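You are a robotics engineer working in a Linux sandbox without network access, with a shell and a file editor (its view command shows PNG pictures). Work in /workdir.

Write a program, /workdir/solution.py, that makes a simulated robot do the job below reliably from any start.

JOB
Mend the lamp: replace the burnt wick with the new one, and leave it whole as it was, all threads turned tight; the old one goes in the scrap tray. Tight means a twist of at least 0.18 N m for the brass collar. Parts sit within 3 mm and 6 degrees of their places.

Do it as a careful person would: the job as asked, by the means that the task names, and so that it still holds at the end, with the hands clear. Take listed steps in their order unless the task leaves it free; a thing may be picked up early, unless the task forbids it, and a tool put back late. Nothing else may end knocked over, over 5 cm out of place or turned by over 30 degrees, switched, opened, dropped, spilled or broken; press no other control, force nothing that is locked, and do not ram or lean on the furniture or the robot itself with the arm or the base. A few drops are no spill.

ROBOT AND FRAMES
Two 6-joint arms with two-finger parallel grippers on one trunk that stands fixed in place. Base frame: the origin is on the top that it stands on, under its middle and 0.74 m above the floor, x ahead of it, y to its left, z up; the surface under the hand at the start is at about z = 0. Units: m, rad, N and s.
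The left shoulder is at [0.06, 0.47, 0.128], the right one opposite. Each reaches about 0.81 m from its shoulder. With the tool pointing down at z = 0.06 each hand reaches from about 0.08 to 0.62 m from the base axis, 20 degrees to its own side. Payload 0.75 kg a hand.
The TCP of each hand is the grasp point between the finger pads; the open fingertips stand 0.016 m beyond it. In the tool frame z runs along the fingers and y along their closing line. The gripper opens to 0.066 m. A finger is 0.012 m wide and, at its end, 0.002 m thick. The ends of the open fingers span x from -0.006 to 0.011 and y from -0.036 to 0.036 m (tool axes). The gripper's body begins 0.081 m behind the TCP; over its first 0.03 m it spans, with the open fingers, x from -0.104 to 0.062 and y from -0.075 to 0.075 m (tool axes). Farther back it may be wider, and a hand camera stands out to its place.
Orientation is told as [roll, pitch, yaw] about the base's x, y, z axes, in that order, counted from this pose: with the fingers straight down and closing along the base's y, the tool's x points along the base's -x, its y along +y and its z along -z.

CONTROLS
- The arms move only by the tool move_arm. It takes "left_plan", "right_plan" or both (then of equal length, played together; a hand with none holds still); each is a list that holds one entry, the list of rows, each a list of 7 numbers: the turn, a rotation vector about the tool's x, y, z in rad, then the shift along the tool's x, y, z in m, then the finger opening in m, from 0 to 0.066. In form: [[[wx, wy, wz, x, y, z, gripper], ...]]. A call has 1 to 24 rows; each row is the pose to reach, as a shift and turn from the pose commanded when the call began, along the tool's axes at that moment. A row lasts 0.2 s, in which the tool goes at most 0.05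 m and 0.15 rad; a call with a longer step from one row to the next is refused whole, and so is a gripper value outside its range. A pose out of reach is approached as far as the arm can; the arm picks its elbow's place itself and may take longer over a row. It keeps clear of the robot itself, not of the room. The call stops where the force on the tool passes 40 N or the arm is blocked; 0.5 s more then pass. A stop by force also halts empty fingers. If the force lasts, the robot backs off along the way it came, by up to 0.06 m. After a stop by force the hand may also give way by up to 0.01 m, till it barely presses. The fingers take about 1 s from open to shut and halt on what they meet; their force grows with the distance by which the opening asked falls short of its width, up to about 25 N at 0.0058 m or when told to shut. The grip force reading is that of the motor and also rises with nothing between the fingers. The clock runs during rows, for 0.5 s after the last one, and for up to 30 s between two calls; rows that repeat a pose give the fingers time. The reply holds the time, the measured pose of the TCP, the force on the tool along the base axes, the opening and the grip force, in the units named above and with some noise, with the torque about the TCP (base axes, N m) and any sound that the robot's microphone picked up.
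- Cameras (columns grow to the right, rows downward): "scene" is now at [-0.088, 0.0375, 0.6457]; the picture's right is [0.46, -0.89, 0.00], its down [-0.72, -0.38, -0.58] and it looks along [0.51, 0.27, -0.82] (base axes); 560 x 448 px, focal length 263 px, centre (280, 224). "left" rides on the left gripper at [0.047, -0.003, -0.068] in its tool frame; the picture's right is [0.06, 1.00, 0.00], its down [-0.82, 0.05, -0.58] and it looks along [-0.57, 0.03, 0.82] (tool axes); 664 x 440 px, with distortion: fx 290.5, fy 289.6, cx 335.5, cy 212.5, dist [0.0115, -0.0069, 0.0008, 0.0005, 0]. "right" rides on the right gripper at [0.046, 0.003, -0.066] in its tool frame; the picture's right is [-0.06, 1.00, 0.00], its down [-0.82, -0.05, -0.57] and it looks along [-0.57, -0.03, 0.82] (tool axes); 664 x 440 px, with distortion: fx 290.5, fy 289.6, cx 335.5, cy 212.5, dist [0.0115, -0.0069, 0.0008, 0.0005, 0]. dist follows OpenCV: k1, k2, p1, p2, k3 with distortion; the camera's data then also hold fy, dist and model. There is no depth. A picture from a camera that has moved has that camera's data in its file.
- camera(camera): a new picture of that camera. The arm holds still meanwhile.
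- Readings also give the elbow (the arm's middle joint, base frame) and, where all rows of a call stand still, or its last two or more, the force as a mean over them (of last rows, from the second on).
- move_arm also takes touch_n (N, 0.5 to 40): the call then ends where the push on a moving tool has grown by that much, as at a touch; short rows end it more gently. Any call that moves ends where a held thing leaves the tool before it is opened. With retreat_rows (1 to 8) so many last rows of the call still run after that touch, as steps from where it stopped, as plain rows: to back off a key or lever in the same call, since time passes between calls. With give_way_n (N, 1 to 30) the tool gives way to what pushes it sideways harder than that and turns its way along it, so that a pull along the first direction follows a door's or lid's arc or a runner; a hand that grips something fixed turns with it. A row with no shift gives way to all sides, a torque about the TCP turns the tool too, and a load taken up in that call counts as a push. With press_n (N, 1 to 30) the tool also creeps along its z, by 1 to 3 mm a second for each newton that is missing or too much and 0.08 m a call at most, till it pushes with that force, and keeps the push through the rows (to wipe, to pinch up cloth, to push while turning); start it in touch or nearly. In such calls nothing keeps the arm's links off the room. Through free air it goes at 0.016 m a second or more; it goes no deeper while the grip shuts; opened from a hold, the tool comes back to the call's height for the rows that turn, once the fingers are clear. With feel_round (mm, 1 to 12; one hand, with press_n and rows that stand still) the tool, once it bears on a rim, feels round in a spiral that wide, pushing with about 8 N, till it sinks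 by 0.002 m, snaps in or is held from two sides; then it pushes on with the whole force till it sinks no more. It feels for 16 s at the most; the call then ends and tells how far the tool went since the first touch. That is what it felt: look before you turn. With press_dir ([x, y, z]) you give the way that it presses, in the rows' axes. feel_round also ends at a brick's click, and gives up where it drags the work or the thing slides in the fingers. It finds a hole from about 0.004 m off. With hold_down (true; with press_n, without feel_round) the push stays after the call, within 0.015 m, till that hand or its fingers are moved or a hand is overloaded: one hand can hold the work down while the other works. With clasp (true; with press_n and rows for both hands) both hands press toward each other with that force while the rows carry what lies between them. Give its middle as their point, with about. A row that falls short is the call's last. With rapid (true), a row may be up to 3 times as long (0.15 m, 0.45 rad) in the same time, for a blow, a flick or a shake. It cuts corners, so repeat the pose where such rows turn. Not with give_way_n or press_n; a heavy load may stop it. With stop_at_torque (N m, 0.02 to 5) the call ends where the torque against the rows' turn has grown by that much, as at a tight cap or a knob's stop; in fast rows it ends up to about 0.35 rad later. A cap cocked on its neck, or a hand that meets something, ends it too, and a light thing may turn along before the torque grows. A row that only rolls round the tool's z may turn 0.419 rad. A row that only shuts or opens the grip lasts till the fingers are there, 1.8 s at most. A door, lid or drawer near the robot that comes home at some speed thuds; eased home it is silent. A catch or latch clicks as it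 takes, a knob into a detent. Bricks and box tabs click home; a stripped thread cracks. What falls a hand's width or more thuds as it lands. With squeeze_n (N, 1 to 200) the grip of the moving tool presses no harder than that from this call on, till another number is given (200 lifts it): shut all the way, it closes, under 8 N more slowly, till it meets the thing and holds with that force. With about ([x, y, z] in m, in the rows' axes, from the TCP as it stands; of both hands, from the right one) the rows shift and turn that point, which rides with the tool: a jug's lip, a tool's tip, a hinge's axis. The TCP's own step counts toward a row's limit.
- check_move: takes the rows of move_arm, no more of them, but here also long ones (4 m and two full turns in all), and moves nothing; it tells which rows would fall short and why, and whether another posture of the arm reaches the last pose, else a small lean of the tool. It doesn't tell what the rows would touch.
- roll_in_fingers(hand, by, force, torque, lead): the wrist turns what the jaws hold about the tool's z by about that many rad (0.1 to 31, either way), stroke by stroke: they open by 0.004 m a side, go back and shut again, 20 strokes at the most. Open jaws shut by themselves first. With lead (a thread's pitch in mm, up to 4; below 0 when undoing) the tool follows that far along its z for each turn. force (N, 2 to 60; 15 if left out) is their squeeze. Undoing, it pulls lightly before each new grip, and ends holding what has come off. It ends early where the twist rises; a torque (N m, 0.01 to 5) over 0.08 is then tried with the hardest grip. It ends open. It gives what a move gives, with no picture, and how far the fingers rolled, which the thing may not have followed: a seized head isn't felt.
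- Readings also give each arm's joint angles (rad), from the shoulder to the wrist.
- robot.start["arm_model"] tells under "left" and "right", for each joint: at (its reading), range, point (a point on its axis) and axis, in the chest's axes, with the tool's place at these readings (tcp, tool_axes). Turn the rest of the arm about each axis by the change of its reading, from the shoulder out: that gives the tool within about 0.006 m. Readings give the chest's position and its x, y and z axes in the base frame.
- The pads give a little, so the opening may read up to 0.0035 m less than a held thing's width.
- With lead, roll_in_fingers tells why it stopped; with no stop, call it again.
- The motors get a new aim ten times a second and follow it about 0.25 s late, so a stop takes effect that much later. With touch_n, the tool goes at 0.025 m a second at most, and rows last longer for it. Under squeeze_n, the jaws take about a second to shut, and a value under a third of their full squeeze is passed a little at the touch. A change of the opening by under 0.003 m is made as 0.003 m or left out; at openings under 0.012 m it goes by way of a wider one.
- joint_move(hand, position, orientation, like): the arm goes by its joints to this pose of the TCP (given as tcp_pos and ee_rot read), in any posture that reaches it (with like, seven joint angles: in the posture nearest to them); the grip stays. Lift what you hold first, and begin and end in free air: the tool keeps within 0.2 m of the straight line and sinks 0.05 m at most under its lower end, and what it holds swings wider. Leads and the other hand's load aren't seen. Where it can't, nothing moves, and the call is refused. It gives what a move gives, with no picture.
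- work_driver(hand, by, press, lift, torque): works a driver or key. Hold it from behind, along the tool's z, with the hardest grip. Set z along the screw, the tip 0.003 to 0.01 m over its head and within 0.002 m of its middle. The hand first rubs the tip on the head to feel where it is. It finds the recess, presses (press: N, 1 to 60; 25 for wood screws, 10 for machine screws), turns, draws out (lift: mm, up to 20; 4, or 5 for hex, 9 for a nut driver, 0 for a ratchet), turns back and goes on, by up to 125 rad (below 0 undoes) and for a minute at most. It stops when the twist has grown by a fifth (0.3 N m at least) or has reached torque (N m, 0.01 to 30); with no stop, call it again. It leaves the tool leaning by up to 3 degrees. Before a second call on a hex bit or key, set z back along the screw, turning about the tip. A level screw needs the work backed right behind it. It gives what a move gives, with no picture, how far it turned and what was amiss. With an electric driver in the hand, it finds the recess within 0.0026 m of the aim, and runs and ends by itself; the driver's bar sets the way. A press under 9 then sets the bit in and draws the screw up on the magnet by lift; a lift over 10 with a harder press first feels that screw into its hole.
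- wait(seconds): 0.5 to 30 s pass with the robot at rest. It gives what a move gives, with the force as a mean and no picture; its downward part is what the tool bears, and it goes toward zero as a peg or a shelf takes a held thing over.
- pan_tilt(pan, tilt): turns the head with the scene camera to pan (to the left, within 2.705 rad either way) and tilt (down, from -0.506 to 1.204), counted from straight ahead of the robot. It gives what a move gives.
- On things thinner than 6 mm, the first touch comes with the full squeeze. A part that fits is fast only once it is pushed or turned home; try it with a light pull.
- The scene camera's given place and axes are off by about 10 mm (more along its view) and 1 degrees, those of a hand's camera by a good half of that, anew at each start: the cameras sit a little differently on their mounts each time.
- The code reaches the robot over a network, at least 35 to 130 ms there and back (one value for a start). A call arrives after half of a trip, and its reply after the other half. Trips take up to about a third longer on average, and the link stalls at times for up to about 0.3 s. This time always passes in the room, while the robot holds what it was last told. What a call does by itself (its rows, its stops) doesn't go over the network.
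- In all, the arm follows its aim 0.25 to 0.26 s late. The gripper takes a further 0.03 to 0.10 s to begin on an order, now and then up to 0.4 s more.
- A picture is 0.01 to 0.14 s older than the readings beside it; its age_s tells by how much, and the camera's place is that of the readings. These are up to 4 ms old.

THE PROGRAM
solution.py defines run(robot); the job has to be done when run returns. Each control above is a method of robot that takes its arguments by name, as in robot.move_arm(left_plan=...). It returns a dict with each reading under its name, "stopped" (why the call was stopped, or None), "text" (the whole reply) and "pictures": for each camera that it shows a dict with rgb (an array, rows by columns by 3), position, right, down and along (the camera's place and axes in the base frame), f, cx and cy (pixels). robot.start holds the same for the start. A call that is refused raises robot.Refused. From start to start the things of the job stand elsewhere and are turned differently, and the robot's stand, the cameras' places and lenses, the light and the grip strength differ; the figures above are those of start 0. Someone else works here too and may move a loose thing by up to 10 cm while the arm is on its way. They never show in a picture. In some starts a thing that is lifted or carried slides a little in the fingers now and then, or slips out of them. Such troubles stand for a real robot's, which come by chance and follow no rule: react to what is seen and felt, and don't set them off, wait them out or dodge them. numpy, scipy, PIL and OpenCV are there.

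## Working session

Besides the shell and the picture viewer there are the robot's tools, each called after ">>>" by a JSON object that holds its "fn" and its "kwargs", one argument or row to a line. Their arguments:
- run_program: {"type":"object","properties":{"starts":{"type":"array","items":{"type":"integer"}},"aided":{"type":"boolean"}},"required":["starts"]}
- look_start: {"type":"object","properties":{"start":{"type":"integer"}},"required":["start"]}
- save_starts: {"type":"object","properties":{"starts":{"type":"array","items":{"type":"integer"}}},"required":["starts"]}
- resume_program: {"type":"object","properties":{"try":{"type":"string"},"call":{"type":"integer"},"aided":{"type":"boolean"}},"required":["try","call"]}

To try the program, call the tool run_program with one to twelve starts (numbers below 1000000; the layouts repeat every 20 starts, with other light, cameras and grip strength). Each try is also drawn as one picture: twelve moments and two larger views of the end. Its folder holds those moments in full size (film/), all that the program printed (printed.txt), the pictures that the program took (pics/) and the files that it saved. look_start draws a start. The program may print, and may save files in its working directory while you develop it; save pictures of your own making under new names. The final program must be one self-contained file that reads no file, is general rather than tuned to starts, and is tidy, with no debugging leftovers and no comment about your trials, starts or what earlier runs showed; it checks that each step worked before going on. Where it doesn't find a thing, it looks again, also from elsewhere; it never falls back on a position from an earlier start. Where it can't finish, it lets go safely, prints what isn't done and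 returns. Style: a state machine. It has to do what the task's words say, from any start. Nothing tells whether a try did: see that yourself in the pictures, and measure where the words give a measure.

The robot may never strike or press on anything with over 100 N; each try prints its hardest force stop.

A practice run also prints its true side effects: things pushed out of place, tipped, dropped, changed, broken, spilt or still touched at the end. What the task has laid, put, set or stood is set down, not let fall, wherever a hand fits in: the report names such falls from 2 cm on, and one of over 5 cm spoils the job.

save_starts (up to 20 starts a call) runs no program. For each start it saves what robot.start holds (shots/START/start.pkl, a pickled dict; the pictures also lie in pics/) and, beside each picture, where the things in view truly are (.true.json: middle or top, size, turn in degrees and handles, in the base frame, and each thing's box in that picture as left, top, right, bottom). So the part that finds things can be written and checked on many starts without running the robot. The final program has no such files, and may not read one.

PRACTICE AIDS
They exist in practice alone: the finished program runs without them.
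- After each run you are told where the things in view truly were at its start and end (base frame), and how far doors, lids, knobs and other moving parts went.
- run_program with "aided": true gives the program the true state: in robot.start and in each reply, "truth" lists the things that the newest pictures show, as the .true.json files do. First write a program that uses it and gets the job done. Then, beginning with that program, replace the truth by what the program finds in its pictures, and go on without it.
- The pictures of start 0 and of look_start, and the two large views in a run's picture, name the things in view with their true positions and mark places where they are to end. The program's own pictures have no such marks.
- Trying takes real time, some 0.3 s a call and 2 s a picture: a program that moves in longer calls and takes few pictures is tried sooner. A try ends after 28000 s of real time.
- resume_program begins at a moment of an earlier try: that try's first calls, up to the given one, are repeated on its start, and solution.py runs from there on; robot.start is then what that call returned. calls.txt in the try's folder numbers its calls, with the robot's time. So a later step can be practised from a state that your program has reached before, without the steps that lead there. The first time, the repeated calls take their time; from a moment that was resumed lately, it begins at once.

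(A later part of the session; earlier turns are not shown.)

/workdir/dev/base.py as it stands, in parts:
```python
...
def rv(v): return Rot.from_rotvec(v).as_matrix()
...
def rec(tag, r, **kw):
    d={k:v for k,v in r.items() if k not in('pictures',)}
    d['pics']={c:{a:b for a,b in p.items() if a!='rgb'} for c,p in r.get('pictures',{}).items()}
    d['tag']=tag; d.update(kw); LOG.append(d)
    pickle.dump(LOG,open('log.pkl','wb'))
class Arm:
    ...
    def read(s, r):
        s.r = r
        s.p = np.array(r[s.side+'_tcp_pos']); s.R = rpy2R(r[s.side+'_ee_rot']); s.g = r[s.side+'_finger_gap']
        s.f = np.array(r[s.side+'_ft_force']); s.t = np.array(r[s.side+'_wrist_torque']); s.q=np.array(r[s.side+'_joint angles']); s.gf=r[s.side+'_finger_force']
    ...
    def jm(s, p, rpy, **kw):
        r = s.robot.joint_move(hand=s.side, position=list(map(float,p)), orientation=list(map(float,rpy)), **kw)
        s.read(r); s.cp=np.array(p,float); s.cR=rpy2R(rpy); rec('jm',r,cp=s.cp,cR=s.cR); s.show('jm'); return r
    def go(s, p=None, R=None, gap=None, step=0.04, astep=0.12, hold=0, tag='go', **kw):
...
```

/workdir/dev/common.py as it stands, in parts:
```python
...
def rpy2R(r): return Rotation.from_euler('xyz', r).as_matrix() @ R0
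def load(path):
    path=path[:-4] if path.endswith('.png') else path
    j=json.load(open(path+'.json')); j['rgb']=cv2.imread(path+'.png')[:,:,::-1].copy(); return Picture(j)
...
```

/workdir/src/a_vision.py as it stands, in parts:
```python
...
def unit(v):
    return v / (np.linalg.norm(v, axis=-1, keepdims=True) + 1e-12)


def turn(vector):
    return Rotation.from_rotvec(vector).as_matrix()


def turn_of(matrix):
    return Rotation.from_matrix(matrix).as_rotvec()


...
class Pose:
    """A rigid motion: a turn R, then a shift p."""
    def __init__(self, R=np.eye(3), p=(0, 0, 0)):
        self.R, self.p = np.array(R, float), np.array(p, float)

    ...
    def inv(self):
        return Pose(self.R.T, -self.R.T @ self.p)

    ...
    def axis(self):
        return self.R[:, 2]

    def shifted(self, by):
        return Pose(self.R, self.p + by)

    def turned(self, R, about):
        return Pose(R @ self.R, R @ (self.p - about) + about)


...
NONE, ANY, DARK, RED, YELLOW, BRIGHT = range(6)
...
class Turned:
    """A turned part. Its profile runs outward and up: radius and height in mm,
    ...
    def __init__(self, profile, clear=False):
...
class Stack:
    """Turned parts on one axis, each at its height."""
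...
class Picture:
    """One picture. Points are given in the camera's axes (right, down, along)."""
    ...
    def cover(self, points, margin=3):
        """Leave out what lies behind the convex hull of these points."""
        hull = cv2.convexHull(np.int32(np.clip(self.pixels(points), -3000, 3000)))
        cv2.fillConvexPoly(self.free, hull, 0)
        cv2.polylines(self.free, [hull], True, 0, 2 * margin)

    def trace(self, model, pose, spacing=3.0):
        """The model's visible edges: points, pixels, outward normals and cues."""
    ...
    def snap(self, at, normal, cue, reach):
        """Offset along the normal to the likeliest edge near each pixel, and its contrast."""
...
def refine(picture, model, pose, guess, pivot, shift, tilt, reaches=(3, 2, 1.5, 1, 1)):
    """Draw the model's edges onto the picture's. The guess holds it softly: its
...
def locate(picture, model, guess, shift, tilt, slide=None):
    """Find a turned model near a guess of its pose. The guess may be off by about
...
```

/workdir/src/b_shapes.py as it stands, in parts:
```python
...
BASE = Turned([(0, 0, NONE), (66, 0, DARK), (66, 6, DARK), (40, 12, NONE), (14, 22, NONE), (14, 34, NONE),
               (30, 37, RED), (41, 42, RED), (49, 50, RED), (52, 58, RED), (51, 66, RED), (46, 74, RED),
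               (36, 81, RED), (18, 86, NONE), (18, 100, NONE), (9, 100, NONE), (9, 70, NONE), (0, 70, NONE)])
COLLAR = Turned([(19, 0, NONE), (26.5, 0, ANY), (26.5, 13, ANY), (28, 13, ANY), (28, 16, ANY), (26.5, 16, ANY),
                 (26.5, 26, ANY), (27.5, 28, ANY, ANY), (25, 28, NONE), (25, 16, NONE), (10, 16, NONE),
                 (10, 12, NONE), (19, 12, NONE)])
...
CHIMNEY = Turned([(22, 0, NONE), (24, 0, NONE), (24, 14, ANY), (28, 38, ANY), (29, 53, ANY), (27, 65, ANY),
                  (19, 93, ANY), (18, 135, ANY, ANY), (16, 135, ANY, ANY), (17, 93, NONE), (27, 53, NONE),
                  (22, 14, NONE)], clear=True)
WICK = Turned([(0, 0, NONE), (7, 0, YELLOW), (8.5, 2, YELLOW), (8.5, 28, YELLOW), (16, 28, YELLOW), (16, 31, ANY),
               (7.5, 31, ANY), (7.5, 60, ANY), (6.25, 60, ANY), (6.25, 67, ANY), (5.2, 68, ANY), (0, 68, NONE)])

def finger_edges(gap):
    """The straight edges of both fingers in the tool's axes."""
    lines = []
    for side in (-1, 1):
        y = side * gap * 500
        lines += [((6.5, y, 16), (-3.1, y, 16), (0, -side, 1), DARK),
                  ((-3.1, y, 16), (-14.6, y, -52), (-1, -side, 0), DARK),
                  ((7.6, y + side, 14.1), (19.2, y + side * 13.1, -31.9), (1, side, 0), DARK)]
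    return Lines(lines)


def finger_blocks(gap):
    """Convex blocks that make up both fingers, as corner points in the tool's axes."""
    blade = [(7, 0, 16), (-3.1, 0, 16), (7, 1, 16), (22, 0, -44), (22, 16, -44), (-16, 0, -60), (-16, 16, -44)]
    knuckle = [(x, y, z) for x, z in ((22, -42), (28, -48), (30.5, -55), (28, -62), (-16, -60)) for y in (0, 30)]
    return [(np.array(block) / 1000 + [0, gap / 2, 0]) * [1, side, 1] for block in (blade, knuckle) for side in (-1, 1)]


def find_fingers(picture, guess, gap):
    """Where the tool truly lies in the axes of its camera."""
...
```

View /workdir/pics/m.png

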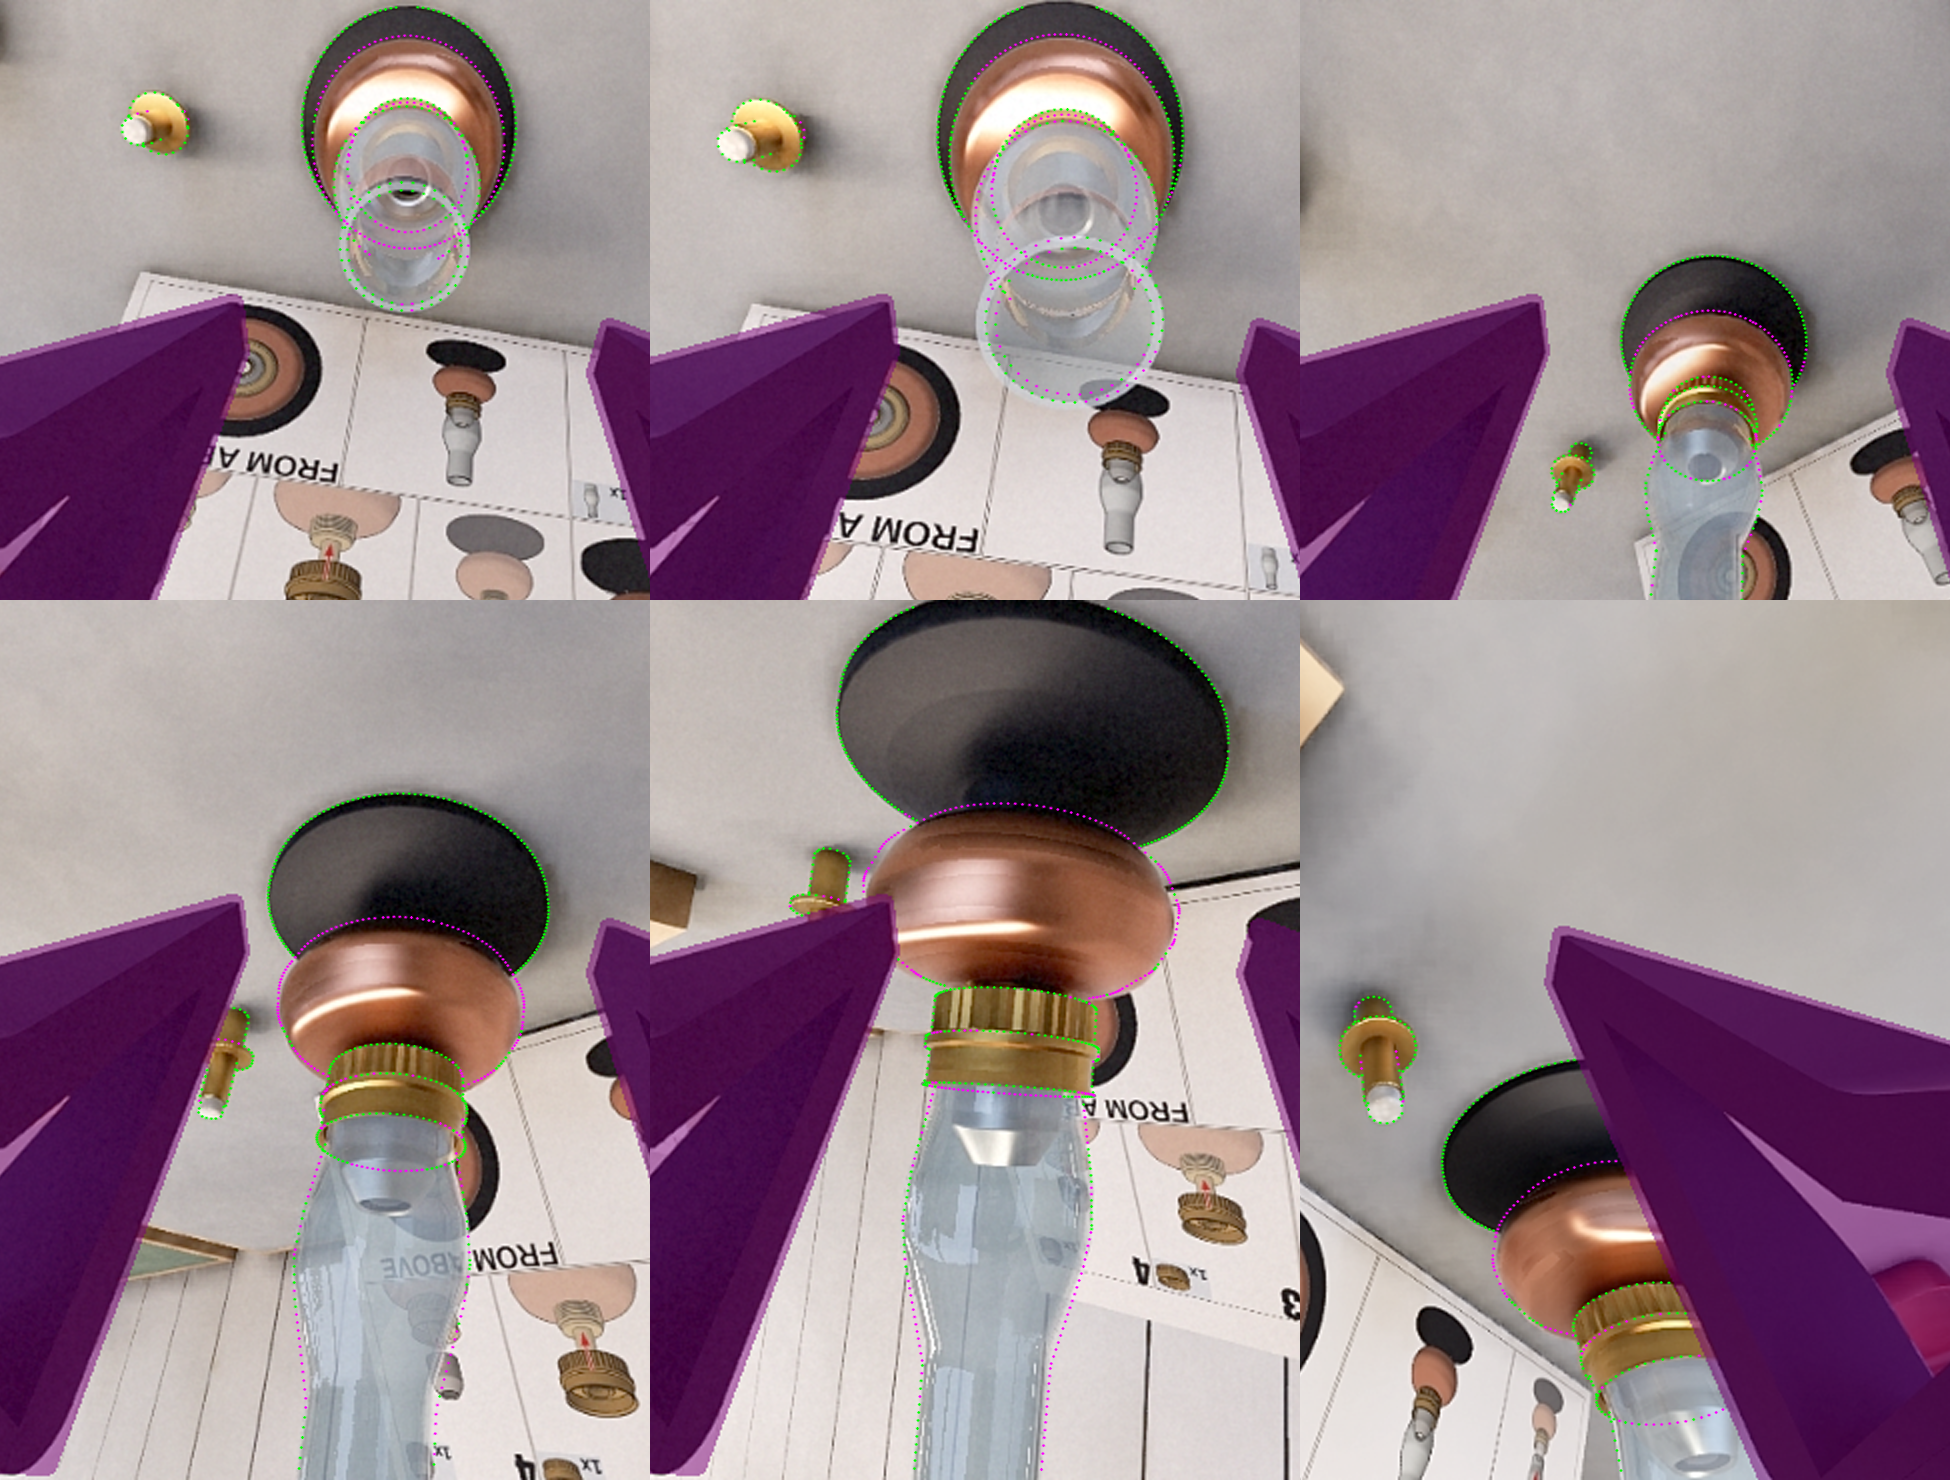

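```bash
cd /workdir; cat > dev/bundle.py <<'EOF'
from common import *
def rebuild(part):
    prof=[(r*1000,z*1000,c,k) for (r,z),c,k in zip(part.rz,part.cue,part.crease)]
    part.__init__(prof,part.clear)
def show(part):
    N=['NONE','ANY','DARK','RED','YELLOW','BRIGHT']
    return ', '.join(f"({r*1000:.1f}, {z*1000:.1f}, {N[c]}"+(f", {N[k]})" if k else ")") for (r,z),c,k in zip(part.rz,part.cue,part.crease))
def bundle(views,parts,fixed,reaches=(4,3,3,2,2,1.5,1,1,1),sig=0.001):
    """views: [pic, stack, pose]; fixed: {(part,vertex,coord)}"""
    base={}; n=0
    for p in parts: base[id(p)]=n; n+=2*len(p.rz)
    x0=np.concatenate([p.rz.ravel() for p in parts])
    pr=np.full(n,1/sig**2)
    for p,i,c in fixed: pr[base[id(p)]+2*i+c]=1e14
    for reach in reaches:
        N=n+6*len(views); H=np.zeros((N,N)); b=np.zeros(N)
        for k,v in enumerate(views):
            pic,st,pose=v
            P,at,nr,cue=pic.trace(st,pose,2.0); off,con=pic.snap(at,nr,cue,reach)
            w=con**2/(con**2+4)/(1+(off/(0.6*reach))**2)/0.7**2
            sl=nr*pic.f/P[:,2:]; sl=np.c_[sl,-(sl*P[:,:2]).sum(1)/P[:,2]]
            J=np.zeros((len(P),N)); J[:,n+6*k:n+6*k+6]=np.c_[np.cross(P-pose.p,sl),sl]
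            X=pose.inv(P); so=sl@pose.R; rad=unit(X*[1,1,0]); g=np.c_[(so*rad).sum(1),so[:,2]]
            best=np.full(len(P),9.); info=[None]*len(P)
            for part,z in st.layers:
                q=np.c_[np.hypot(X[:,0],X[:,1]),X[:,2]-z]
                for i in range(len(part.rz)):
                    j=(i+1)%len(part.rz); d=part.rz[j]-part.rz[i]; u=np.clip((q-part.rz[i])@d/(d@d+1e-15),0,1)
                    e=np.linalg.norm(part.rz[i]+u[:,None]*d-q,axis=1)
                    for m in np.nonzero(e<best)[0]: best[m]=e[m]; info[m]=(part,i,j,u[m])
            for m,(part,i,j,u) in enumerate(info):
                if id(part) in base:
                    o=base[id(part)]; J[m,o+2*i:o+2*i+2]+=(1-u)*g[m]; J[m,o+2*j:o+2*j+2]+=u*g[m]
            H+=J.T@(J*w[:,None]); b+=J.T@(w*off)
        x=np.concatenate([p.rz.ravel() for p in parts])
        H[:n,:n]+=np.diag(pr); b[:n]-=pr*(x-x0); H[n:,n:]+=np.diag(np.tile([100,100,100,1e3,1e3,1e3],len(views)))
        d=np.linalg.solve(H,b)
        for p in parts: p.rz=p.rz+d[base[id(p)]:base[id(p)]+2*len(p.rz)].reshape(-1,2); rebuild(p)
        for k,v in enumerate(views):
            y=d[n+6*k:n+6*k+6]; v[2]=v[2].turned(turn(y[:3]),v[2].p).shifted(y[3:])
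    for p in parts: print(show(p))
EOF
cat > dev/t9.py <<'EOF'
from bundle import *
from b_shapes import *
P='/workdir/runs/002_start0/pics/'
def mounts(s):
    T={}
    for side in ('left','right'):
        pic=Picture(s['pictures'][side]); g=pic.pose.inv@Pose(rpy2R(s[side+'_ee_rot']),s[side+'_tcp_pos'])
        T[side]=find_fingers(pic,g,0.066).pose
    return T
T=mounts(pickle.load(open(f'/workdir/shots/0/start.pkl','rb')))
LAMP=Stack((BASE,0),(COLLAR,.091),(CHIMNEY,.107)); W=Stack((WICK,0)); V=[]
for f in ['001_left','004_left','006_left','014_left','017_left','019_left','022_left','025_left','027_left','036_right','040_right','042_right']:
    pic=load(P+f)
    for b in finger_blocks(0.066): pic.cover(T[f[4:]](b))
    if f<'020' or f>'040': V.append([pic,LAMP,locate(pic,LAMP,pic.pose.inv@Pose(p=(.295,.15,0)),0.008,0.04,0.012).pose])
    if f>'020': V.append([pic,W,locate(pic,W,pic.pose.inv@Pose(p=(.294,.007,0)),0.008,0.04,0.012).pose])
for i in (1,4,6,15,19):
    s=pickle.load(open(f'/workdir/shots/{i}/start.pkl','rb')); T=mounts(s); pic=Picture(s['pictures']['left'])
    for b in finger_blocks(0.066): pic.cover(T['left'](b))
    V.append([pic,LAMP,locate(pic,LAMP,pic.pose.inv@Pose(p=(.295,.05,0)),0.008,0.04,0.012).pose])
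fx=[(BASE,1,0),(BASE,1,1),(BASE,2,0),(COLLAR,1,1),(COLLAR,7,1),(CHIMNEY,7,1),(CHIMNEY,8,1),(WICK,1,1),(WICK,10,1),(WICK,4,0),(WICK,5,0)]
bundle(V,[BASE,COLLAR,CHIMNEY,WICK],fx)
for pic,st,pose in V:
    F=refine(pic,st,pose,pose,np.zeros(3),0.01,0.1); print(round(F.support,2),F.count,(pic.pose@F.pose).p*1000,np.degrees((pic.pose@F.pose).axis[:2]))
EOF
cd dev; time python3 t9.py
```

```text
(0.0, 0.0, NONE), (66.0, -0.0, DARK), (66.0, 6.5, DARK), (40.0, 12.0, NONE), (14.0, 22.0, NONE), (14.0, 34.0, NONE), (29.8, 37.4, RED), (41.9, 44.9, RED), (46.7, 50.8, RED), (51.0, 60.3, RED), (49.6, 65.8, RED), (46.1, 74.6, RED), (41.4, 80.1, RED), (18.0, 86.0, NONE), (18.0, 100.0, NONE), (9.0, 100.0, NONE), (9.0, 70.0, NONE), (0.0, 70.0, NONE)
(19.0, 0.0, NONE), (26.2, -0.0, ANY), (26.9, 13.0, ANY), (27.5, 12.3, ANY), (28.4, 15.7, ANY), (26.3, 16.0, ANY), (26.3, 25.9, ANY), (26.6, 28.0, ANY, ANY), (25.0, 28.0, NONE), (25.0, 16.0, NONE), (10.0, 16.0, NONE), (10.0, 12.0, NONE), (19.0, 12.0, NONE)
(22.0, 0.0, NONE), (24.0, 0.0, NONE), (23.7, 14.1, ANY), (28.3, 38.4, ANY), (29.0, 54.8, ANY), (26.3, 64.5, ANY), (17.4, 91.7, ANY), (18.6, 135.0, ANY, ANY), (16.4, 135.0, ANY, ANY), (17.0, 93.0, NONE), (27.0, 53.0, NONE), (22.0, 14.0, NONE)
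(0.0, 0.0, NONE), (7.4, 0.0, YELLOW), (8.4, 2.2, YELLOW), (8.9, 28.0, YELLOW), (16.0, 28.9, YELLOW), (16.0, 30.8, ANY), (7.5, 31.0, ANY), (7.4, 60.4, ANY), (6.4, 60.0, ANY), (6.2, 66.5, ANY), (4.6, 68.0, ANY), (-0.0, 68.0, NONE)
0.78 331 [307.536 153.296 -15.769] [-0.904 -0.807]
0.72 455 [308.957 147.919 -13.633] [-1.254 -0.208]
0.71 521 [307.499 149.302 -14.549] [-1.344 -0.317]
0.73 398 [306.427 147.179 -14.133] [-1.109 -1.008]
0.69 498 [304.239 139.5    -8.388] [-1.307 -0.63 ]
0.68 587 [297.283 134.167  -4.391] [-1.085 -1.122]
0.83 60 [306.167  -3.11  -14.974] [-0.14  -0.354]
0.81 106 [305.018  -2.414 -13.279] [ 0.609 -1.328]
0.81 171 [302.122  -6.31   -4.916] [-2.906  0.687]
0.77 56 [305.361  13.836 -17.115] [0.478 1.86 ]
0.72 209 [292.661 161.584 -13.936] [0.243 0.443]
0.81 74 [297.577  19.247 -16.094] [0.963 1.542]
0.76 233 [295.102 161.188 -13.367] [0.287 0.41 ]
0.85 91 [298.622  18.036 -13.985] [0.343 0.407]
0.76 363 [311.273  43.792  -1.886] [-2.781 -0.421]
0.69 346 [294.816  55.998  -2.626] [ 1.061 -0.725]
0.74 313 [296.149  41.078   3.402] [-0.89   0.829]
0.67 350 [294.354  64.35   -6.164] [-0.276 -0.885]
0.74 373 [327.867  63.589  -3.335] [-3.469 -3.11 ]
real	0m12.323s
user	0m14.398s
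sys	0m0.850s
```

```bash
cd /workdir; cat > dev/e2.py <<'EOF'
def run(robot):
    L=Arm(robot,'left'); L.show=lambda t:None
    pickle.dump({k:v for k,v in robot.start.items()},open('start.pkl','wb'))
    y=[t for t in robot.start['truth'] if t['name']=='oil lamp base'][0]['centre'][1]
    yaw=np.arctan2(y-0.47,0.235)
    c=np.array([0.295,y,0.285]); R=rpy2R([0,0,yaw]); u=np.array([np.cos(yaw),np.sin(yaw),0]); v=np.array([-u[1],u[0],0]); z=np.array([0,0,1.])
    c=c-0.02*u
    L.jm(c-0.05*u+0.03*z,[0,0,yaw]); L.pic()
    L.go(c,R); L.pic()
    for d in (u,v,z):
        for k in (2,4,6,8,6,4,2,0,-2,-4,-6,-8,-4,0):
            L.go(c+d*k/1000)
            if k in(8,-8,0): L.pic()
    for ax in (u,v):
        for k in (1,2,3,2,1,0,-1,-2,-3,0):
            L.go(c,rv(ax*np.radians(k))@R)
            if abs(k)==3: L.pic()
    for k in (-0.8,0.8,1.6,0):
        L.go(c,rv(z*k)@R); L.pic()
    rng=np.random.default_rng(0)
    for k in range(14):
        L.go(c+rng.uniform(-0.01,0.01,3)*[1,1,.5],rv(rng.uniform(-.02,.02,3))@R); L.pic()
    r=robot.wait(seconds=3); L.read(r); rec('wait',r,cp=L.cp,cR=L.cR); L.pic()
    for p,pit in (((-.10,0,.27),-0.0),((-.10,0,.2),-0.2),((-.12,0,.12),-0.3),((-.16,0.08,.08),-0.3),((-.12,0.15,.08),0),((-.12,0.15,.15),0),((-.12,0,.2),0)):
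        q=c+p[0]*u+p[1]*v; q[2]=p[2]
        L.go(q,rpy2R([0,pit,yaw-p[1]*4])); L.pic()
EOF
cat dev/base.py dev/e2.py > solution.py
```

```text
(no output)
```

>>> {"fn": "run_program", "kwargs": {
  "starts": [0,19],
  "aided": true
}}

```text
start 0: the program ran to its end; ended at 87 s after 134 calls; force stops 0; side effects: none; picture: runs/003_start0/film.png
truly, at the start (base frame, m): new wick middle [0.294, 0.007, 0.034], turned -172.0 degrees; flame cone middle [0.295, 0.15, 0.124], turned -90.0 degrees; glass chimney middle [0.295, 0.15, 0.174], turned -90.0 degrees; brass collar middle [0.295, 0.15, 0.105], turned -90.0 degrees; burnt wick middle [0.295, 0.15, 0.106], turned -90.0 degrees; lamp scrap top [0.255, 0.46, 0.004], turned -90.0 degrees; oil lamp base middle [0.295, 0.15, 0.05], turned -90.0 degrees; scrap tray middle [0.255, 0.46, 0.011], turned -90.0 degrees; leaflet middle [0.513, 0.164, 0.133], turned -97.0 degrees; wick holder middle [0.235, -0.15, 0.017], turned -90.0 degrees
truly, at the end (base frame, m): new wick middle [0.294, 0.007, 0.034], turned -172.0 degrees; flame cone middle [0.295, 0.15, 0.124], turned -90.0 degrees; glass chimney middle [0.295, 0.15, 0.174], turned -90.0 degrees; brass collar middle [0.295, 0.15, 0.105], turned -90.0 degrees; burnt wick middle [0.295, 0.15, 0.106], turned -90.0 degrees; lamp scrap top [0.255, 0.46, 0.004], turned -90.0 degrees; oil lamp base middle [0.295, 0.15, 0.05], turned -90.0 degrees; scrap tray middle [0.255, 0.46, 0.011], turned -90.0 degrees; leaflet middle [0.513, 0.164, 0.133], turned -97.0 degrees; wick holder middle [0.235, -0.15, 0.017], turned -90.0 degrees

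start 19: the program crashed; ended at 0 s after 1 calls; force stops 0; side effects: none; picture: runs/003_start19/film.png
truly, at the start (base frame, m): new wick middle [0.315, -0.063, 0.034], turned 20.0 degrees; flame cone middle [0.295, 0.05, 0.124], turned -90.0 degrees; glass chimney middle [0.295, 0.05, 0.174], turned -90.0 degrees; brass collar middle [0.295, 0.05, 0.105], turned -90.0 degrees; burnt wick middle [0.295, 0.05, 0.106], turned -90.0 degrees; lamp scrap top [0.255, 0.36, 0.004], turned -90.0 degrees; oil lamp base middle [0.295, 0.05, 0.05], turned -90.0 degrees; wick holder middle [0.235, -0.25, 0.017], turned -90.0 degrees; scrap tray middle [0.255, 0.36, 0.011], turned -90.0 degrees; leaflet middle [0.518, 0.172, 0.133], turned -83.0 degrees
truly, at the end (base frame, m): new wick middle [0.315, -0.063, 0.034], turned 20.0 degrees; flame cone middle [0.295, 0.05, 0.124], turned -90.0 degrees; glass chimney middle [0.295, 0.05, 0.174], turned -90.0 degrees; brass collar middle [0.295, 0.05, 0.105], turned -90.0 degrees; burnt wick middle [0.295, 0.05, 0.106], turned -90.0 degrees; lamp scrap top [0.255, 0.36, 0.004], turned -90.0 degrees; oil lamp base middle [0.295, 0.05, 0.05], turned -90.0 degrees; wick holder middle [0.235, -0.25, 0.017], turned -90.0 degrees; scrap tray middle [0.255, 0.36, 0.011], turned -90.0 degrees; leaflet middle [0.518, 0.172, 0.133], turned -83.0 degrees
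Traceback (most recent call last):
  File "solution.py", line 51, in run
    L.jm(c-0.05*u+0.03*z,[0,0,yaw]); L.pic()
    ~~~~^^^^^^^^^^^^^^^^^^^^^^^^^^^
  File "solution.py", line 25, in jm
    r = s.robot.joint_move(hand=s.side, position=list(map(float,p)), orientation=list(map(float,rpy)), **kw)
Refused: it found no way there; nothing moved
```

```bash
cd /workdir; cat > src/c_kin.py <<'EOF'
from b_shapes import *


# -------------------------------------------------------------------- arms

TOOL_DOWN = np.diag([-1.0, 1.0, -1.0])


def tool_pose(reply, side):
    return Pose(Rotation.from_euler("xyz", reply[side + "_ee_rot"]).as_matrix() @ TOOL_DOWN, reply[side + "_tcp_pos"])


def twist(start, end):
    """The shift and turn, in base axes, that take one pose to another."""
    return np.r_[end.p - start.p, turn_of(end.R @ start.R.T)]


def twisted(pose, by):
    return Pose(turn(by[3:]) @ pose.R, pose.p + by[:3])


class Chain:
    """The joints of one arm."""

    def __init__(self, start, side):
        model = start["arm_model"][side]
        chest = Pose(np.array(start["chest axes"], float).T, start["chest position"])
        self.used = [i for i, axis in enumerate(model["axis"]) if np.any(axis)]
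        self.rest = np.array(model["at"])[self.used]
        self.limits = np.array(model["range"])[self.used]
        self.points = chest(np.array(model["point"])[self.used])
        self.axes = unit(np.array(model["axis"])[self.used]) @ chest.R.T
        u, _, v = np.linalg.svd(np.array(model["tool_axes"]).T)
        self.tool = chest @ Pose(u @ v, model["tcp"])
        self.shoulder = self.points[1]

    def forward(self, angles):
        """The tool's pose, its Jacobian and the joints' places."""
        carried, points, axes = Pose(), [], []
        for point, axis, by in zip(self.points, self.axes, angles - self.rest):
            points.append(carried(point))
            axes.append(carried.R @ axis)
            carried = carried.turned(turn(axes[-1] * by), points[-1])
        tool = carried @ self.tool
        return tool, np.r_[np.cross(axes, tool.p - np.array(points)).T, np.array(axes).T], np.array(points)

    def solve(self, goal, angles):
        """Joint angles near the given ones that reach the goal, or None."""
        for _ in range(60):
            tool, J, _ = self.forward(angles)
            miss = twist(tool, goal)
            if np.abs(miss).max() < 1e-5:
                return angles
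            step = np.linalg.solve(J.T @ J + 1e-5 * np.eye(len(angles)), J.T @ miss)
            angles = np.clip(angles + step * min(1, 0.3 / np.abs(step).max()), *self.limits.T)
        return None
EOF
cat > dev/setshapes.py <<'EOF'
EOF
python3 - <<'EOF'
import re
p='/workdir/src/b_shapes.py'; s=open(p).read()
a=s.index('BASE = '); b=s.index('def finger_edges')
s=s[:a]+'''BASE = Turned([(0, 0, NONE), (66, 0, DARK), (66, 6.5, DARK), (40, 12, NONE), (14, 22, NONE), (14, 34, NONE),
               (29.8, 37.4, RED), (41.9, 44.9, RED), (47.2, 50.8, RED), (51, 60.3, RED), (49.9, 66, RED), (46.1, 74.6, RED),
               (41.4, 80.1, RED), (18, 86, NONE), (18, 100, NONE), (9, 100, NONE), (9, 70, NONE), (0, 70, NONE)])
COLLAR = Turned([(19, 0, NONE), (26.3, 0, ANY), (26.3, 13, ANY), (28, 13, ANY), (28, 16, ANY), (26.3, 16, ANY),
                 (26.3, 26, ANY), (26.6, 28, ANY, ANY), (25, 28, NONE), (25, 16, NONE), (10, 16, NONE),
                 (10, 12, NONE), (19, 12, NONE)])
CONE = Turned([(16, 0, NONE), (17.5, 0, ANY), (17.5, 25, ANY), (10, 35, ANY, ANY), (9, 35, NONE), (16, 25, NONE)])
CHIMNEY = Turned([(22, 0, NONE), (24, 0, NONE), (23.7, 14, ANY), (28.3, 38.4, ANY), (29, 54.8, ANY), (26.3, 64.5, ANY),
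                  (17.4, 91.7, ANY), (18.6, 135, ANY, ANY), (16.4, 135, ANY, ANY), (15.4, 92, NONE), (27, 53, NONE),
                  (22, 14, NONE)], clear=True)
WICK = Turned([(0, 0, NONE), (7.4, 0, YELLOW), (8.5, 2.2, YELLOW), (8.5, 28, YELLOW), (16, 28.5, YELLOW), (16, 31, ANY),
               (7.5, 31, ANY), (7.5, 60, ANY), (6.25, 60, ANY), (6.25, 66.5, ANY), (4.6, 68, ANY), (0, 68, NONE)])


'''+s[b:]
open(p,'w').write(s)
EOF
cat > dev/t10.py <<'EOF'
from common import *
from c_kin import *
D='/workdir/runs/003_start0/'
s=pickle.load(open(D+'start.pkl','rb')); L=pickle.load(open(D+'log.pkl','rb')); C=Chain(s,'left')
pic=Picture(s['pictures']['left']); T=find_fingers(pic,pic.pose.inv@tool_pose(s,'left'),0.066).pose
pics=sorted(glob.glob(D+'pics/*_left.png'))[1:]; LAMP=Stack((BASE,0),(COLLAR,.091),(CHIMNEY,.107)); k=0; qp=None;qcp=None
np.set_printoptions(precision=1,suppress=True,floatmode='fixed')
for i,d in enumerate(L):
    if d['tag']=='pic':
        pic=load(pics[k]); k+=1
        for b in finger_blocks(0.066): pic.cover(T(b))
        F=locate(pic,LAMP,T@tool.inv@Pose(p=(.297,.15,0)),0.006,0.03,0.01)
        w=tool@T.inv@F.pose
        print('      PIC %.2f'%F.support,'top',w([0,0,.242])*1000-[295,150,242],'neck',w([0,0,.1])*1000-[295,150,100],'tilt',np.degrees(w.axis[:2]))
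        continue
    tool=tool_pose(d,'left'); q0=np.array(d['left_joint angles'])[C.used]
    q=C.solve(tool,q0); qc=C.solve(Pose(d['cR'],d['cp']),q0)
    if i<60 or i>len(L)-18: print(i,'dqc',(qc-qcp)*1000 if qp is not None else '','e',(q-qc)*1000,(tool.p-d['cp'])*1000)
    qp=q;qcp=qc
EOF
cd dev; time python3 t10.py
```

```text
0 dqc  e [-3.5  1.1  0.8 -1.0  1.1  3.5] [ 1.0  0.9 -0.6]
      PIC 0.75 top [ 4.5 -3.4 -2.4] neck [ 7.3 -1.5 -2.4] tilt [-1.1 -0.8]
2 dqc [ -0.0 149.5 -77.9   0.0 -71.6   0.0] e [-3.5  2.7 15.1 -1.0  3.2  1.6] [-0.2  2.8 -5.4]
      PIC 0.71 top [ 3.9 -3.9 -2.1] neck [ 6.7 -1.9 -2.0] tilt [-1.1 -0.8]
4 dqc [ 0.0  7.3 -9.3 -0.0  2.1  0.0] e [-2.9  4.3 12.9 -2.0 -1.2  2.1] [ 0.7  1.6 -5.4]
5 dqc [ 0.0  7.3 -9.4 -0.0  2.2  0.0] e [-2.1  0.3 21.1 -2.0 -4.4  2.9] [-0.2  2.3 -6.3]
6 dqc [ 0.0  7.3 -9.5 -0.0  2.2  0.0] e [-1.8  2.6 16.7 -2.0 -5.3  3.1] [ 0.4  1.3 -5.9]
7 dqc [ 0.0  7.4 -9.6 -0.0  2.3  0.0] e [-1.5  1.1 17.7 -2.0 -4.8  1.4] [ 0.0  1.6 -5.6]
      PIC 0.71 top [ 3.2 -3.5 -2.2] neck [ 6.1 -1.4 -2.1] tilt [-1.2 -0.8]
9 dqc [-0.0 -7.4  9.6  0.0 -2.3 -0.0] e [-1.3  8.7  7.7 -2.0 -2.4  1.6] [ 1.2 -0.1 -5.6]
10 dqc [-0.0 -7.3  9.5  0.0 -2.2 -0.0] e [-1.2 16.3  1.9 -2.0 -1.2  1.7] [ 2.2 -1.5 -6.8]
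11 dqc [-0.0 -7.3  9.4  0.0 -2.2 -0.0] e [-1.2 22.4  0.5 -2.0  0.0  1.8] [ 2.7 -2.2 -8.7]
12 dqc [-0.0 -7.3  9.3 -0.0 -2.1 -0.0] e [-1.0 25.7  2.3 -2.0  0.0  1.9] [  2.7  -2.4 -10.4]
      PIC 0.71 top [ 3.0 -3.5 -1.9] neck [ 6.0 -1.4 -1.9] tilt [-1.2 -0.8]
14 dqc [-0.0 -7.2  9.3  0.0 -2.0 -0.0] e [-0.9 24.5  4.7 -2.0 -1.2  2.1] [  2.5  -2.2 -10.6]
15 dqc [-0.0 -7.2  9.2  0.0 -2.0 -0.0] e [-0.6 25.6  3.1 -2.0 -0.7  2.4] [  2.6  -2.5 -10.5]
16 dqc [-0.0 -7.2  9.1  0.0 -1.9 -0.0] e [-0.3 26.1  0.9 -2.0 -1.0  2.7] [  2.8  -3.0 -10.0]
17 dqc [-0.0 -7.1  9.0  0.0 -1.8 -0.0] e [-0.1 24.7  1.8 -2.0 -0.5  2.9] [ 2.5 -2.7 -9.7]
      PIC 0.69 top [ 3.0 -3.6 -1.9] neck [ 6.0 -1.6 -1.8] tilt [-1.2 -0.8]
19 dqc [  0.0  14.3 -18.0   0.0   3.8   0.0] e [-0.5  9.9 17.0 -2.0 -5.0  2.5] [ 0.5  0.3 -8.7]
20 dqc [  0.0  14.4 -18.4  -0.0   4.0   0.0] e [-0.6 -0.8 22.2 -2.0 -7.4  2.4] [-0.6  1.8 -6.2]
      PIC 0.71 top [ 3.2 -3.4 -1.8] neck [ 6.2 -1.4 -1.8] tilt [-1.2 -0.8]
22 dqc [-5.3  0.0 -0.0 -0.0  0.0 -5.3] e [ 3.4  3.6 14.9 -2.0 -4.4  5.3] [-1.1 -0.0 -5.7]
23 dqc [-5.3  0.1 -0.1 -0.0  0.0 -5.3] e [ 5.2  1.4 16.3 -2.1 -5.7  6.1] [-1.8 -0.2 -5.3]
24 dqc [-5.3  0.1 -0.1 -0.0  0.0 -5.3] e [ 4.0  2.1 15.4 -2.1 -5.5  6.9] [-1.3 -0.1 -5.3]
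25 dqc [-5.3  0.1 -0.2 -0.0  0.0 -5.3] e [ 3.2  3.9 12.8 -2.2 -2.7  6.1] [-1.0  0.0 -5.2]
      PIC 0.70 top [ 3.3 -3.3 -2.0] neck [ 6.2 -1.0 -2.0] tilt [-1.2 -0.9]
27 dqc [ 5.3 -0.1  0.2  0.0 -0.0  5.3] e [-2.1  3.1 13.4 -2.2 -4.5  1.8] [ 0.7  1.1 -5.1]
28 dqc [ 5.3 -0.1  0.1  0.0 -0.0  5.3] e [-2.3  2.3 14.7 -2.1 -5.1  1.7] [ 0.6  1.3 -5.2]
29 dqc [ 5.3 -0.1  0.1  0.0 -0.0  5.3] e [-2.4  3.3 13.8 -2.1 -5.1  1.5] [ 0.8  1.1 -5.3]
30 dqc [ 5.3 -0.0  0.0  0.0 -0.0  5.3] e [-3.1  4.0 13.3 -2.0 -5.3  0.9] [ 1.1  1.1 -5.4]
      PIC 0.72 top [ 3.5 -3.5 -2.1] neck [ 6.5 -1.5 -2.0] tilt [-1.2 -0.8]
32 dqc [ 5.3  0.0 -0.0  0.0  0.0  5.3] e [-2.7  4.9 11.4 -2.0 -3.3 -0.8] [ 1.1  1.0 -5.2]
33 dqc [ 5.3  0.1 -0.1  0.0  0.0  5.3] e [-2.8  2.9 14.3 -1.9 -5.2  0.2] [ 0.9  1.2 -5.3]
34 dqc [ 5.3  0.1 -0.1  0.0  0.0  5.3] e [-2.9  3.5 13.6 -1.8 -5.1  2.1] [ 1.0  1.1 -5.3]
35 dqc [ 5.3  0.1 -0.2  0.0  0.0  5.3] e [-3.1  3.3 13.5 -1.8 -4.8 -0.1] [ 1.0  1.2 -5.2]
      PIC 0.70 top [ 3.3 -3.4 -1.7] neck [ 6.3 -1.5 -1.7] tilt [-1.2 -0.8]
37 dqc [-10.6  -0.2   0.3  -0.0  -0.1 -10.6] e [ 4.5  3.8 13.2 -1.8 -5.0  7.5] [-1.2 -0.6 -5.3]
38 dqc [-10.6  -0.1   0.1  -0.0  -0.0 -10.6] e [ 3.9  4.3 12.3 -1.9 -4.5  6.9] [-1.0 -0.5 -5.2]
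      PIC 0.72 top [ 3.5 -3.3 -1.8] neck [ 6.5 -1.4 -1.7] tilt [-1.2 -0.8]
40 dqc [-0.0  1.6 -8.8 -0.0  7.3 -0.0] e [ 4.0  3.0 19.8 -1.9 -6.7  6.0] [-1.5  0.1 -6.9]
41 dqc [ 0.0  1.6 -8.9 -0.0  7.3 -0.0] e [ 3.4  2.1 18.5 -2.0 -4.6  5.3] [-1.5  0.5 -6.2]
42 dqc [ 0.0  1.7 -9.0 -0.0  7.3 -0.0] e [ 3.8  0.7 17.6 -2.0 -4.3  5.8] [-1.7  0.5 -5.4]
43 dqc [-0.0  1.8 -9.1 -0.0  7.4 -0.0] e [ 4.1  2.9 17.2 -2.0 -6.1  6.0] [-1.3 -0.2 -6.1]
      PIC 0.71 top [ 3.2 -3.4 -2.0] neck [ 6.0 -1.3 -2.0] tilt [-1.1 -0.9]
45 dqc [ 0.0 -1.8  9.1  0.0 -7.4  0.0] e [ 3.5  4.5  8.3 -0.9  0.2  5.6] [-1.2 -0.3 -4.1]
46 dqc [ 0.0 -1.7  9.0  0.0 -7.3  0.0] e [ 3.0  7.5  3.0 -1.0  0.5  5.2] [-0.4 -1.1 -3.7]
47 dqc [ 0.0 -1.6  8.9  0.0 -7.3  0.0] e [ 2.5  9.3 -2.7 -1.0  4.5  4.7] [-0.1 -1.2 -2.7]
48 dqc [-0.0 -1.6  8.8  0.0 -7.3  0.0] e [ 3.2 10.3  2.8 -2.0  0.9  5.2] [-0.1 -1.3 -4.7]
      PIC 0.71 top [ 3.2 -3.5 -2.0] neck [ 6.1 -1.4 -1.9] tilt [-1.2 -0.9]
50 dqc [ 0.0 -1.5  8.8  0.0 -7.2  0.0] e [ 3.0 11.8  1.5 -2.0  0.7  5.0] [ 0.2 -1.6 -4.9]
51 dqc [ 0.0 -1.5  8.7  0.0 -7.2  0.0] e [ 2.8 12.5  0.9 -2.0  0.6  4.8] [ 0.4 -1.7 -5.0]
52 dqc [-0.0 -1.4  8.6  0.0 -7.2  0.0] e [ 2.2 14.0  4.8 -2.0  0.2  3.2] [ 0.4 -1.3 -6.7]
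53 dqc [ 0.0 -1.3  8.5  0.0 -7.2  0.0] e [ 2.0 15.4  1.7 -2.0  1.9  3.0] [ 0.6 -1.5 -6.3]
      PIC 0.71 top [ 3.0 -3.5 -2.0] neck [ 5.9 -1.4 -2.0] tilt [-1.2 -0.9]
55 dqc [ -0.0   2.7 -17.1  -0.0  14.3  -0.0] e [ 1.7 12.6 18.6 -2.0 -7.1  2.7] [  0.1  -0.6 -10.2]
56 dqc [  0.0   3.0 -17.4  -0.0  14.5  -0.0] e [ 2.3  8.9 18.5 -1.9 -6.5  4.3] [-0.4 -0.3 -8.8]
      PIC 0.71 top [ 3.1 -3.6 -2.0] neck [ 6.1 -1.6 -1.9] tilt [-1.2 -0.8]
58 dqc [  9.2   0.0   0.1 -17.8   0.0   5.5] e [-4.1 10.3 12.0  3.7  0.6 -2.0] [ 0.5  0.7 -7.4]
59 dqc [  9.2   0.1   0.2 -17.8   0.1   5.5] e [-2.4  9.5 12.3  0.3 -0.9  0.0] [ 0.6  0.6 -7.2]
      PIC 0.70 top [ 3.0 -3.5 -1.7] neck [ 6.0 -1.6 -1.7] tilt [-1.2 -0.8]
      PIC 0.70 top [ 3.0 -3.5 -2.1] neck [ 5.9 -1.3 -2.1] tilt [-1.2 -0.9]
      PIC 0.71 top [ 3.1 -3.4 -2.3] neck [ 6.0 -1.5 -2.2] tilt [-1.2 -0.8]
      PIC 0.69 top [ 3.1 -3.5 -1.7] neck [ 6.1 -1.4 -1.7] tilt [-1.2 -0.8]
      PIC 0.71 top [ 1.9 -4.0 -2.2] neck [ 5.9 -0.7 -2.1] tilt [-1.6 -1.3]
      PIC 0.69 top [ 3.9 -2.4 -1.6] neck [ 7.0 -1.8 -1.5] tilt [-1.3 -0.2]
      PIC 0.71 top [ 3.6 -1.2 -1.4] neck [ 7.9 -1.3 -1.3] tilt [-1.8  0.0]
      PIC 0.71 top [ 3.2 -3.5 -2.0] neck [ 6.1 -1.4 -1.9] tilt [-1.2 -0.9]
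      PIC 0.70 top [ 3.2 -3.4 -1.9] neck [ 6.2 -1.4 -1.9] tilt [-1.2 -0.8]
      PIC 0.70 top [ 3.2 -3.5 -2.1] neck [ 6.1 -1.4 -2.0] tilt [-1.2 -0.8]
      PIC 0.69 top [ 3.3 -3.5 -1.9] neck [ 6.3 -1.4 -1.9] tilt [-1.2 -0.9]
      PIC 0.69 top [ 2.8 -3.4 -2.0] neck [ 5.8 -1.4 -2.0] tilt [-1.2 -0.8]
      PIC 0.71 top [ 3.5 -3.5 -1.7] neck [ 6.4 -1.3 -1.7] tilt [-1.2 -0.9]
      PIC 0.72 top [ 3.3 -3.5 -2.3] neck [ 6.3 -1.5 -2.2] tilt [-1.2 -0.8]
      PIC 0.70 top [ 3.4 -3.1 -2.0] neck [ 6.2 -0.9 -2.0] tilt [-1.2 -0.9]
      PIC 0.71 top [ 3.3 -3.4 -2.2] neck [ 6.4 -1.3 -2.1] tilt [-1.2 -0.9]
      PIC 0.70 top [ 2.4 -3.3 -2.1] neck [ 5.3 -1.4 -2.1] tilt [-1.2 -0.8]
      PIC 0.70 top [ 3.3 -3.9 -1.9] neck [ 6.2 -2.0 -1.9] tilt [-1.2 -0.8]
      PIC 0.71 top [ 3.2 -3.6 -1.9] neck [ 6.3 -1.8 -1.8] tilt [-1.2 -0.8]
      PIC 0.70 top [ 3.2 -3.4 -2.2] neck [ 6.3 -1.2 -2.1] tilt [-1.2 -0.9]
      PIC 0.70 top [ 3.1 -3.7 -2.2] neck [ 6.0 -1.4 -2.2] tilt [-1.1 -0.9]
      PIC 0.70 top [ 3.4 -3.4 -2.2] neck [ 6.4 -1.4 -2.1] tilt [-1.2 -0.8]
118 dqc [ 0.0  0.0 -0.0  0.0  0.0  0.0] e [ 1.6  6.7 10.6  2.0 -0.0  6.0] [-1.0 -0.3 -5.7]
      PIC 0.70 top [ 3.0 -3.3 -2.4] neck [ 5.8 -1.0 -2.3] tilt [-1.1 -0.9]
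120 dqc [  18.2 -369.3  473.1   -1.0 -104.5    6.5] e [-4.9 21.6 -5.5  0.0  0.9  2.5] [ 3.3 -2.2 -4.4]
      PIC 0.73 top [ 3.5 -4.0 -2.4] neck [ 6.0 -1.5 -2.4] tilt [-1.0 -1.0]
122 dqc [  -0.0 -132.8  361.8    0.0 -429.0   -0.0] e [-2.2 22.2 -5.8  0.3 10.6 -1.9] [ 0.9 -0.3 -4.6]
      PIC 0.67 top [ 1.3 -5.2 -1.6] neck [ 4.1 -3.2 -1.6] tilt [-1.1 -0.8]
124 dqc [  -0.0  -64.7  341.7    0.0 -377.0   -0.0] e [ 0.9 10.9  0.1 -5.6  5.1  4.7] [-0.1  1.3 -3.1]
      PIC 0.69 top [-3.0 -7.5 -0.5] neck [ 0.1 -5.5 -0.5] tilt [-1.3 -0.8]
126 dqc [ -549.1    41.5   119.1   303.5   -34.7 -1049.7] e [  3.4  -3.3  -1.8 -11.9   1.1   9.7] [0.5 0.8 0.8]
      PIC 0.73 top [-6.6 -7.0 -7.6] neck [-4.6 -2.7 -7.5] tilt [-0.8 -1.7]
128 dqc [  21.0  350.6 -365.1 -304.2  188.1  -78.1] e [-3.7  2.7 12.1 -0.3 -1.4  4.9] [-3.3  2.7 -3.9]
      PIC 0.74 top [-6.8 -6.9 -8.7] neck [-4.9 -2.0 -8.6] tilt [-0.8 -2.0]
130 dqc [  -0.0  -95.6 -150.7    0.1  246.3   -0.2] e [-0.9 22.2 15.2 -2.5 -5.3  3.4] [ -2.4   1.9 -10.9]
      PIC 0.68 top [-5.0 -5.3 -9.1] neck [-2.7  0.2 -8.9] tilt [-0.9 -2.2]
132 dqc [ 528.1 -166.9  -12.3    0.7  179.5 1128.0] e [ 0.6 12.3 21.9 -2.1 -6.1 -2.8] [-1.6  2.7 -9.6]
      PIC 0.67 top [ 1.7 -6.3 -1.9] neck [ 3.8 -3.5 -1.9] tilt [-0.9 -1.1]
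real	0m17.515s
user	0m17.276s
sys	0m0.329s
```

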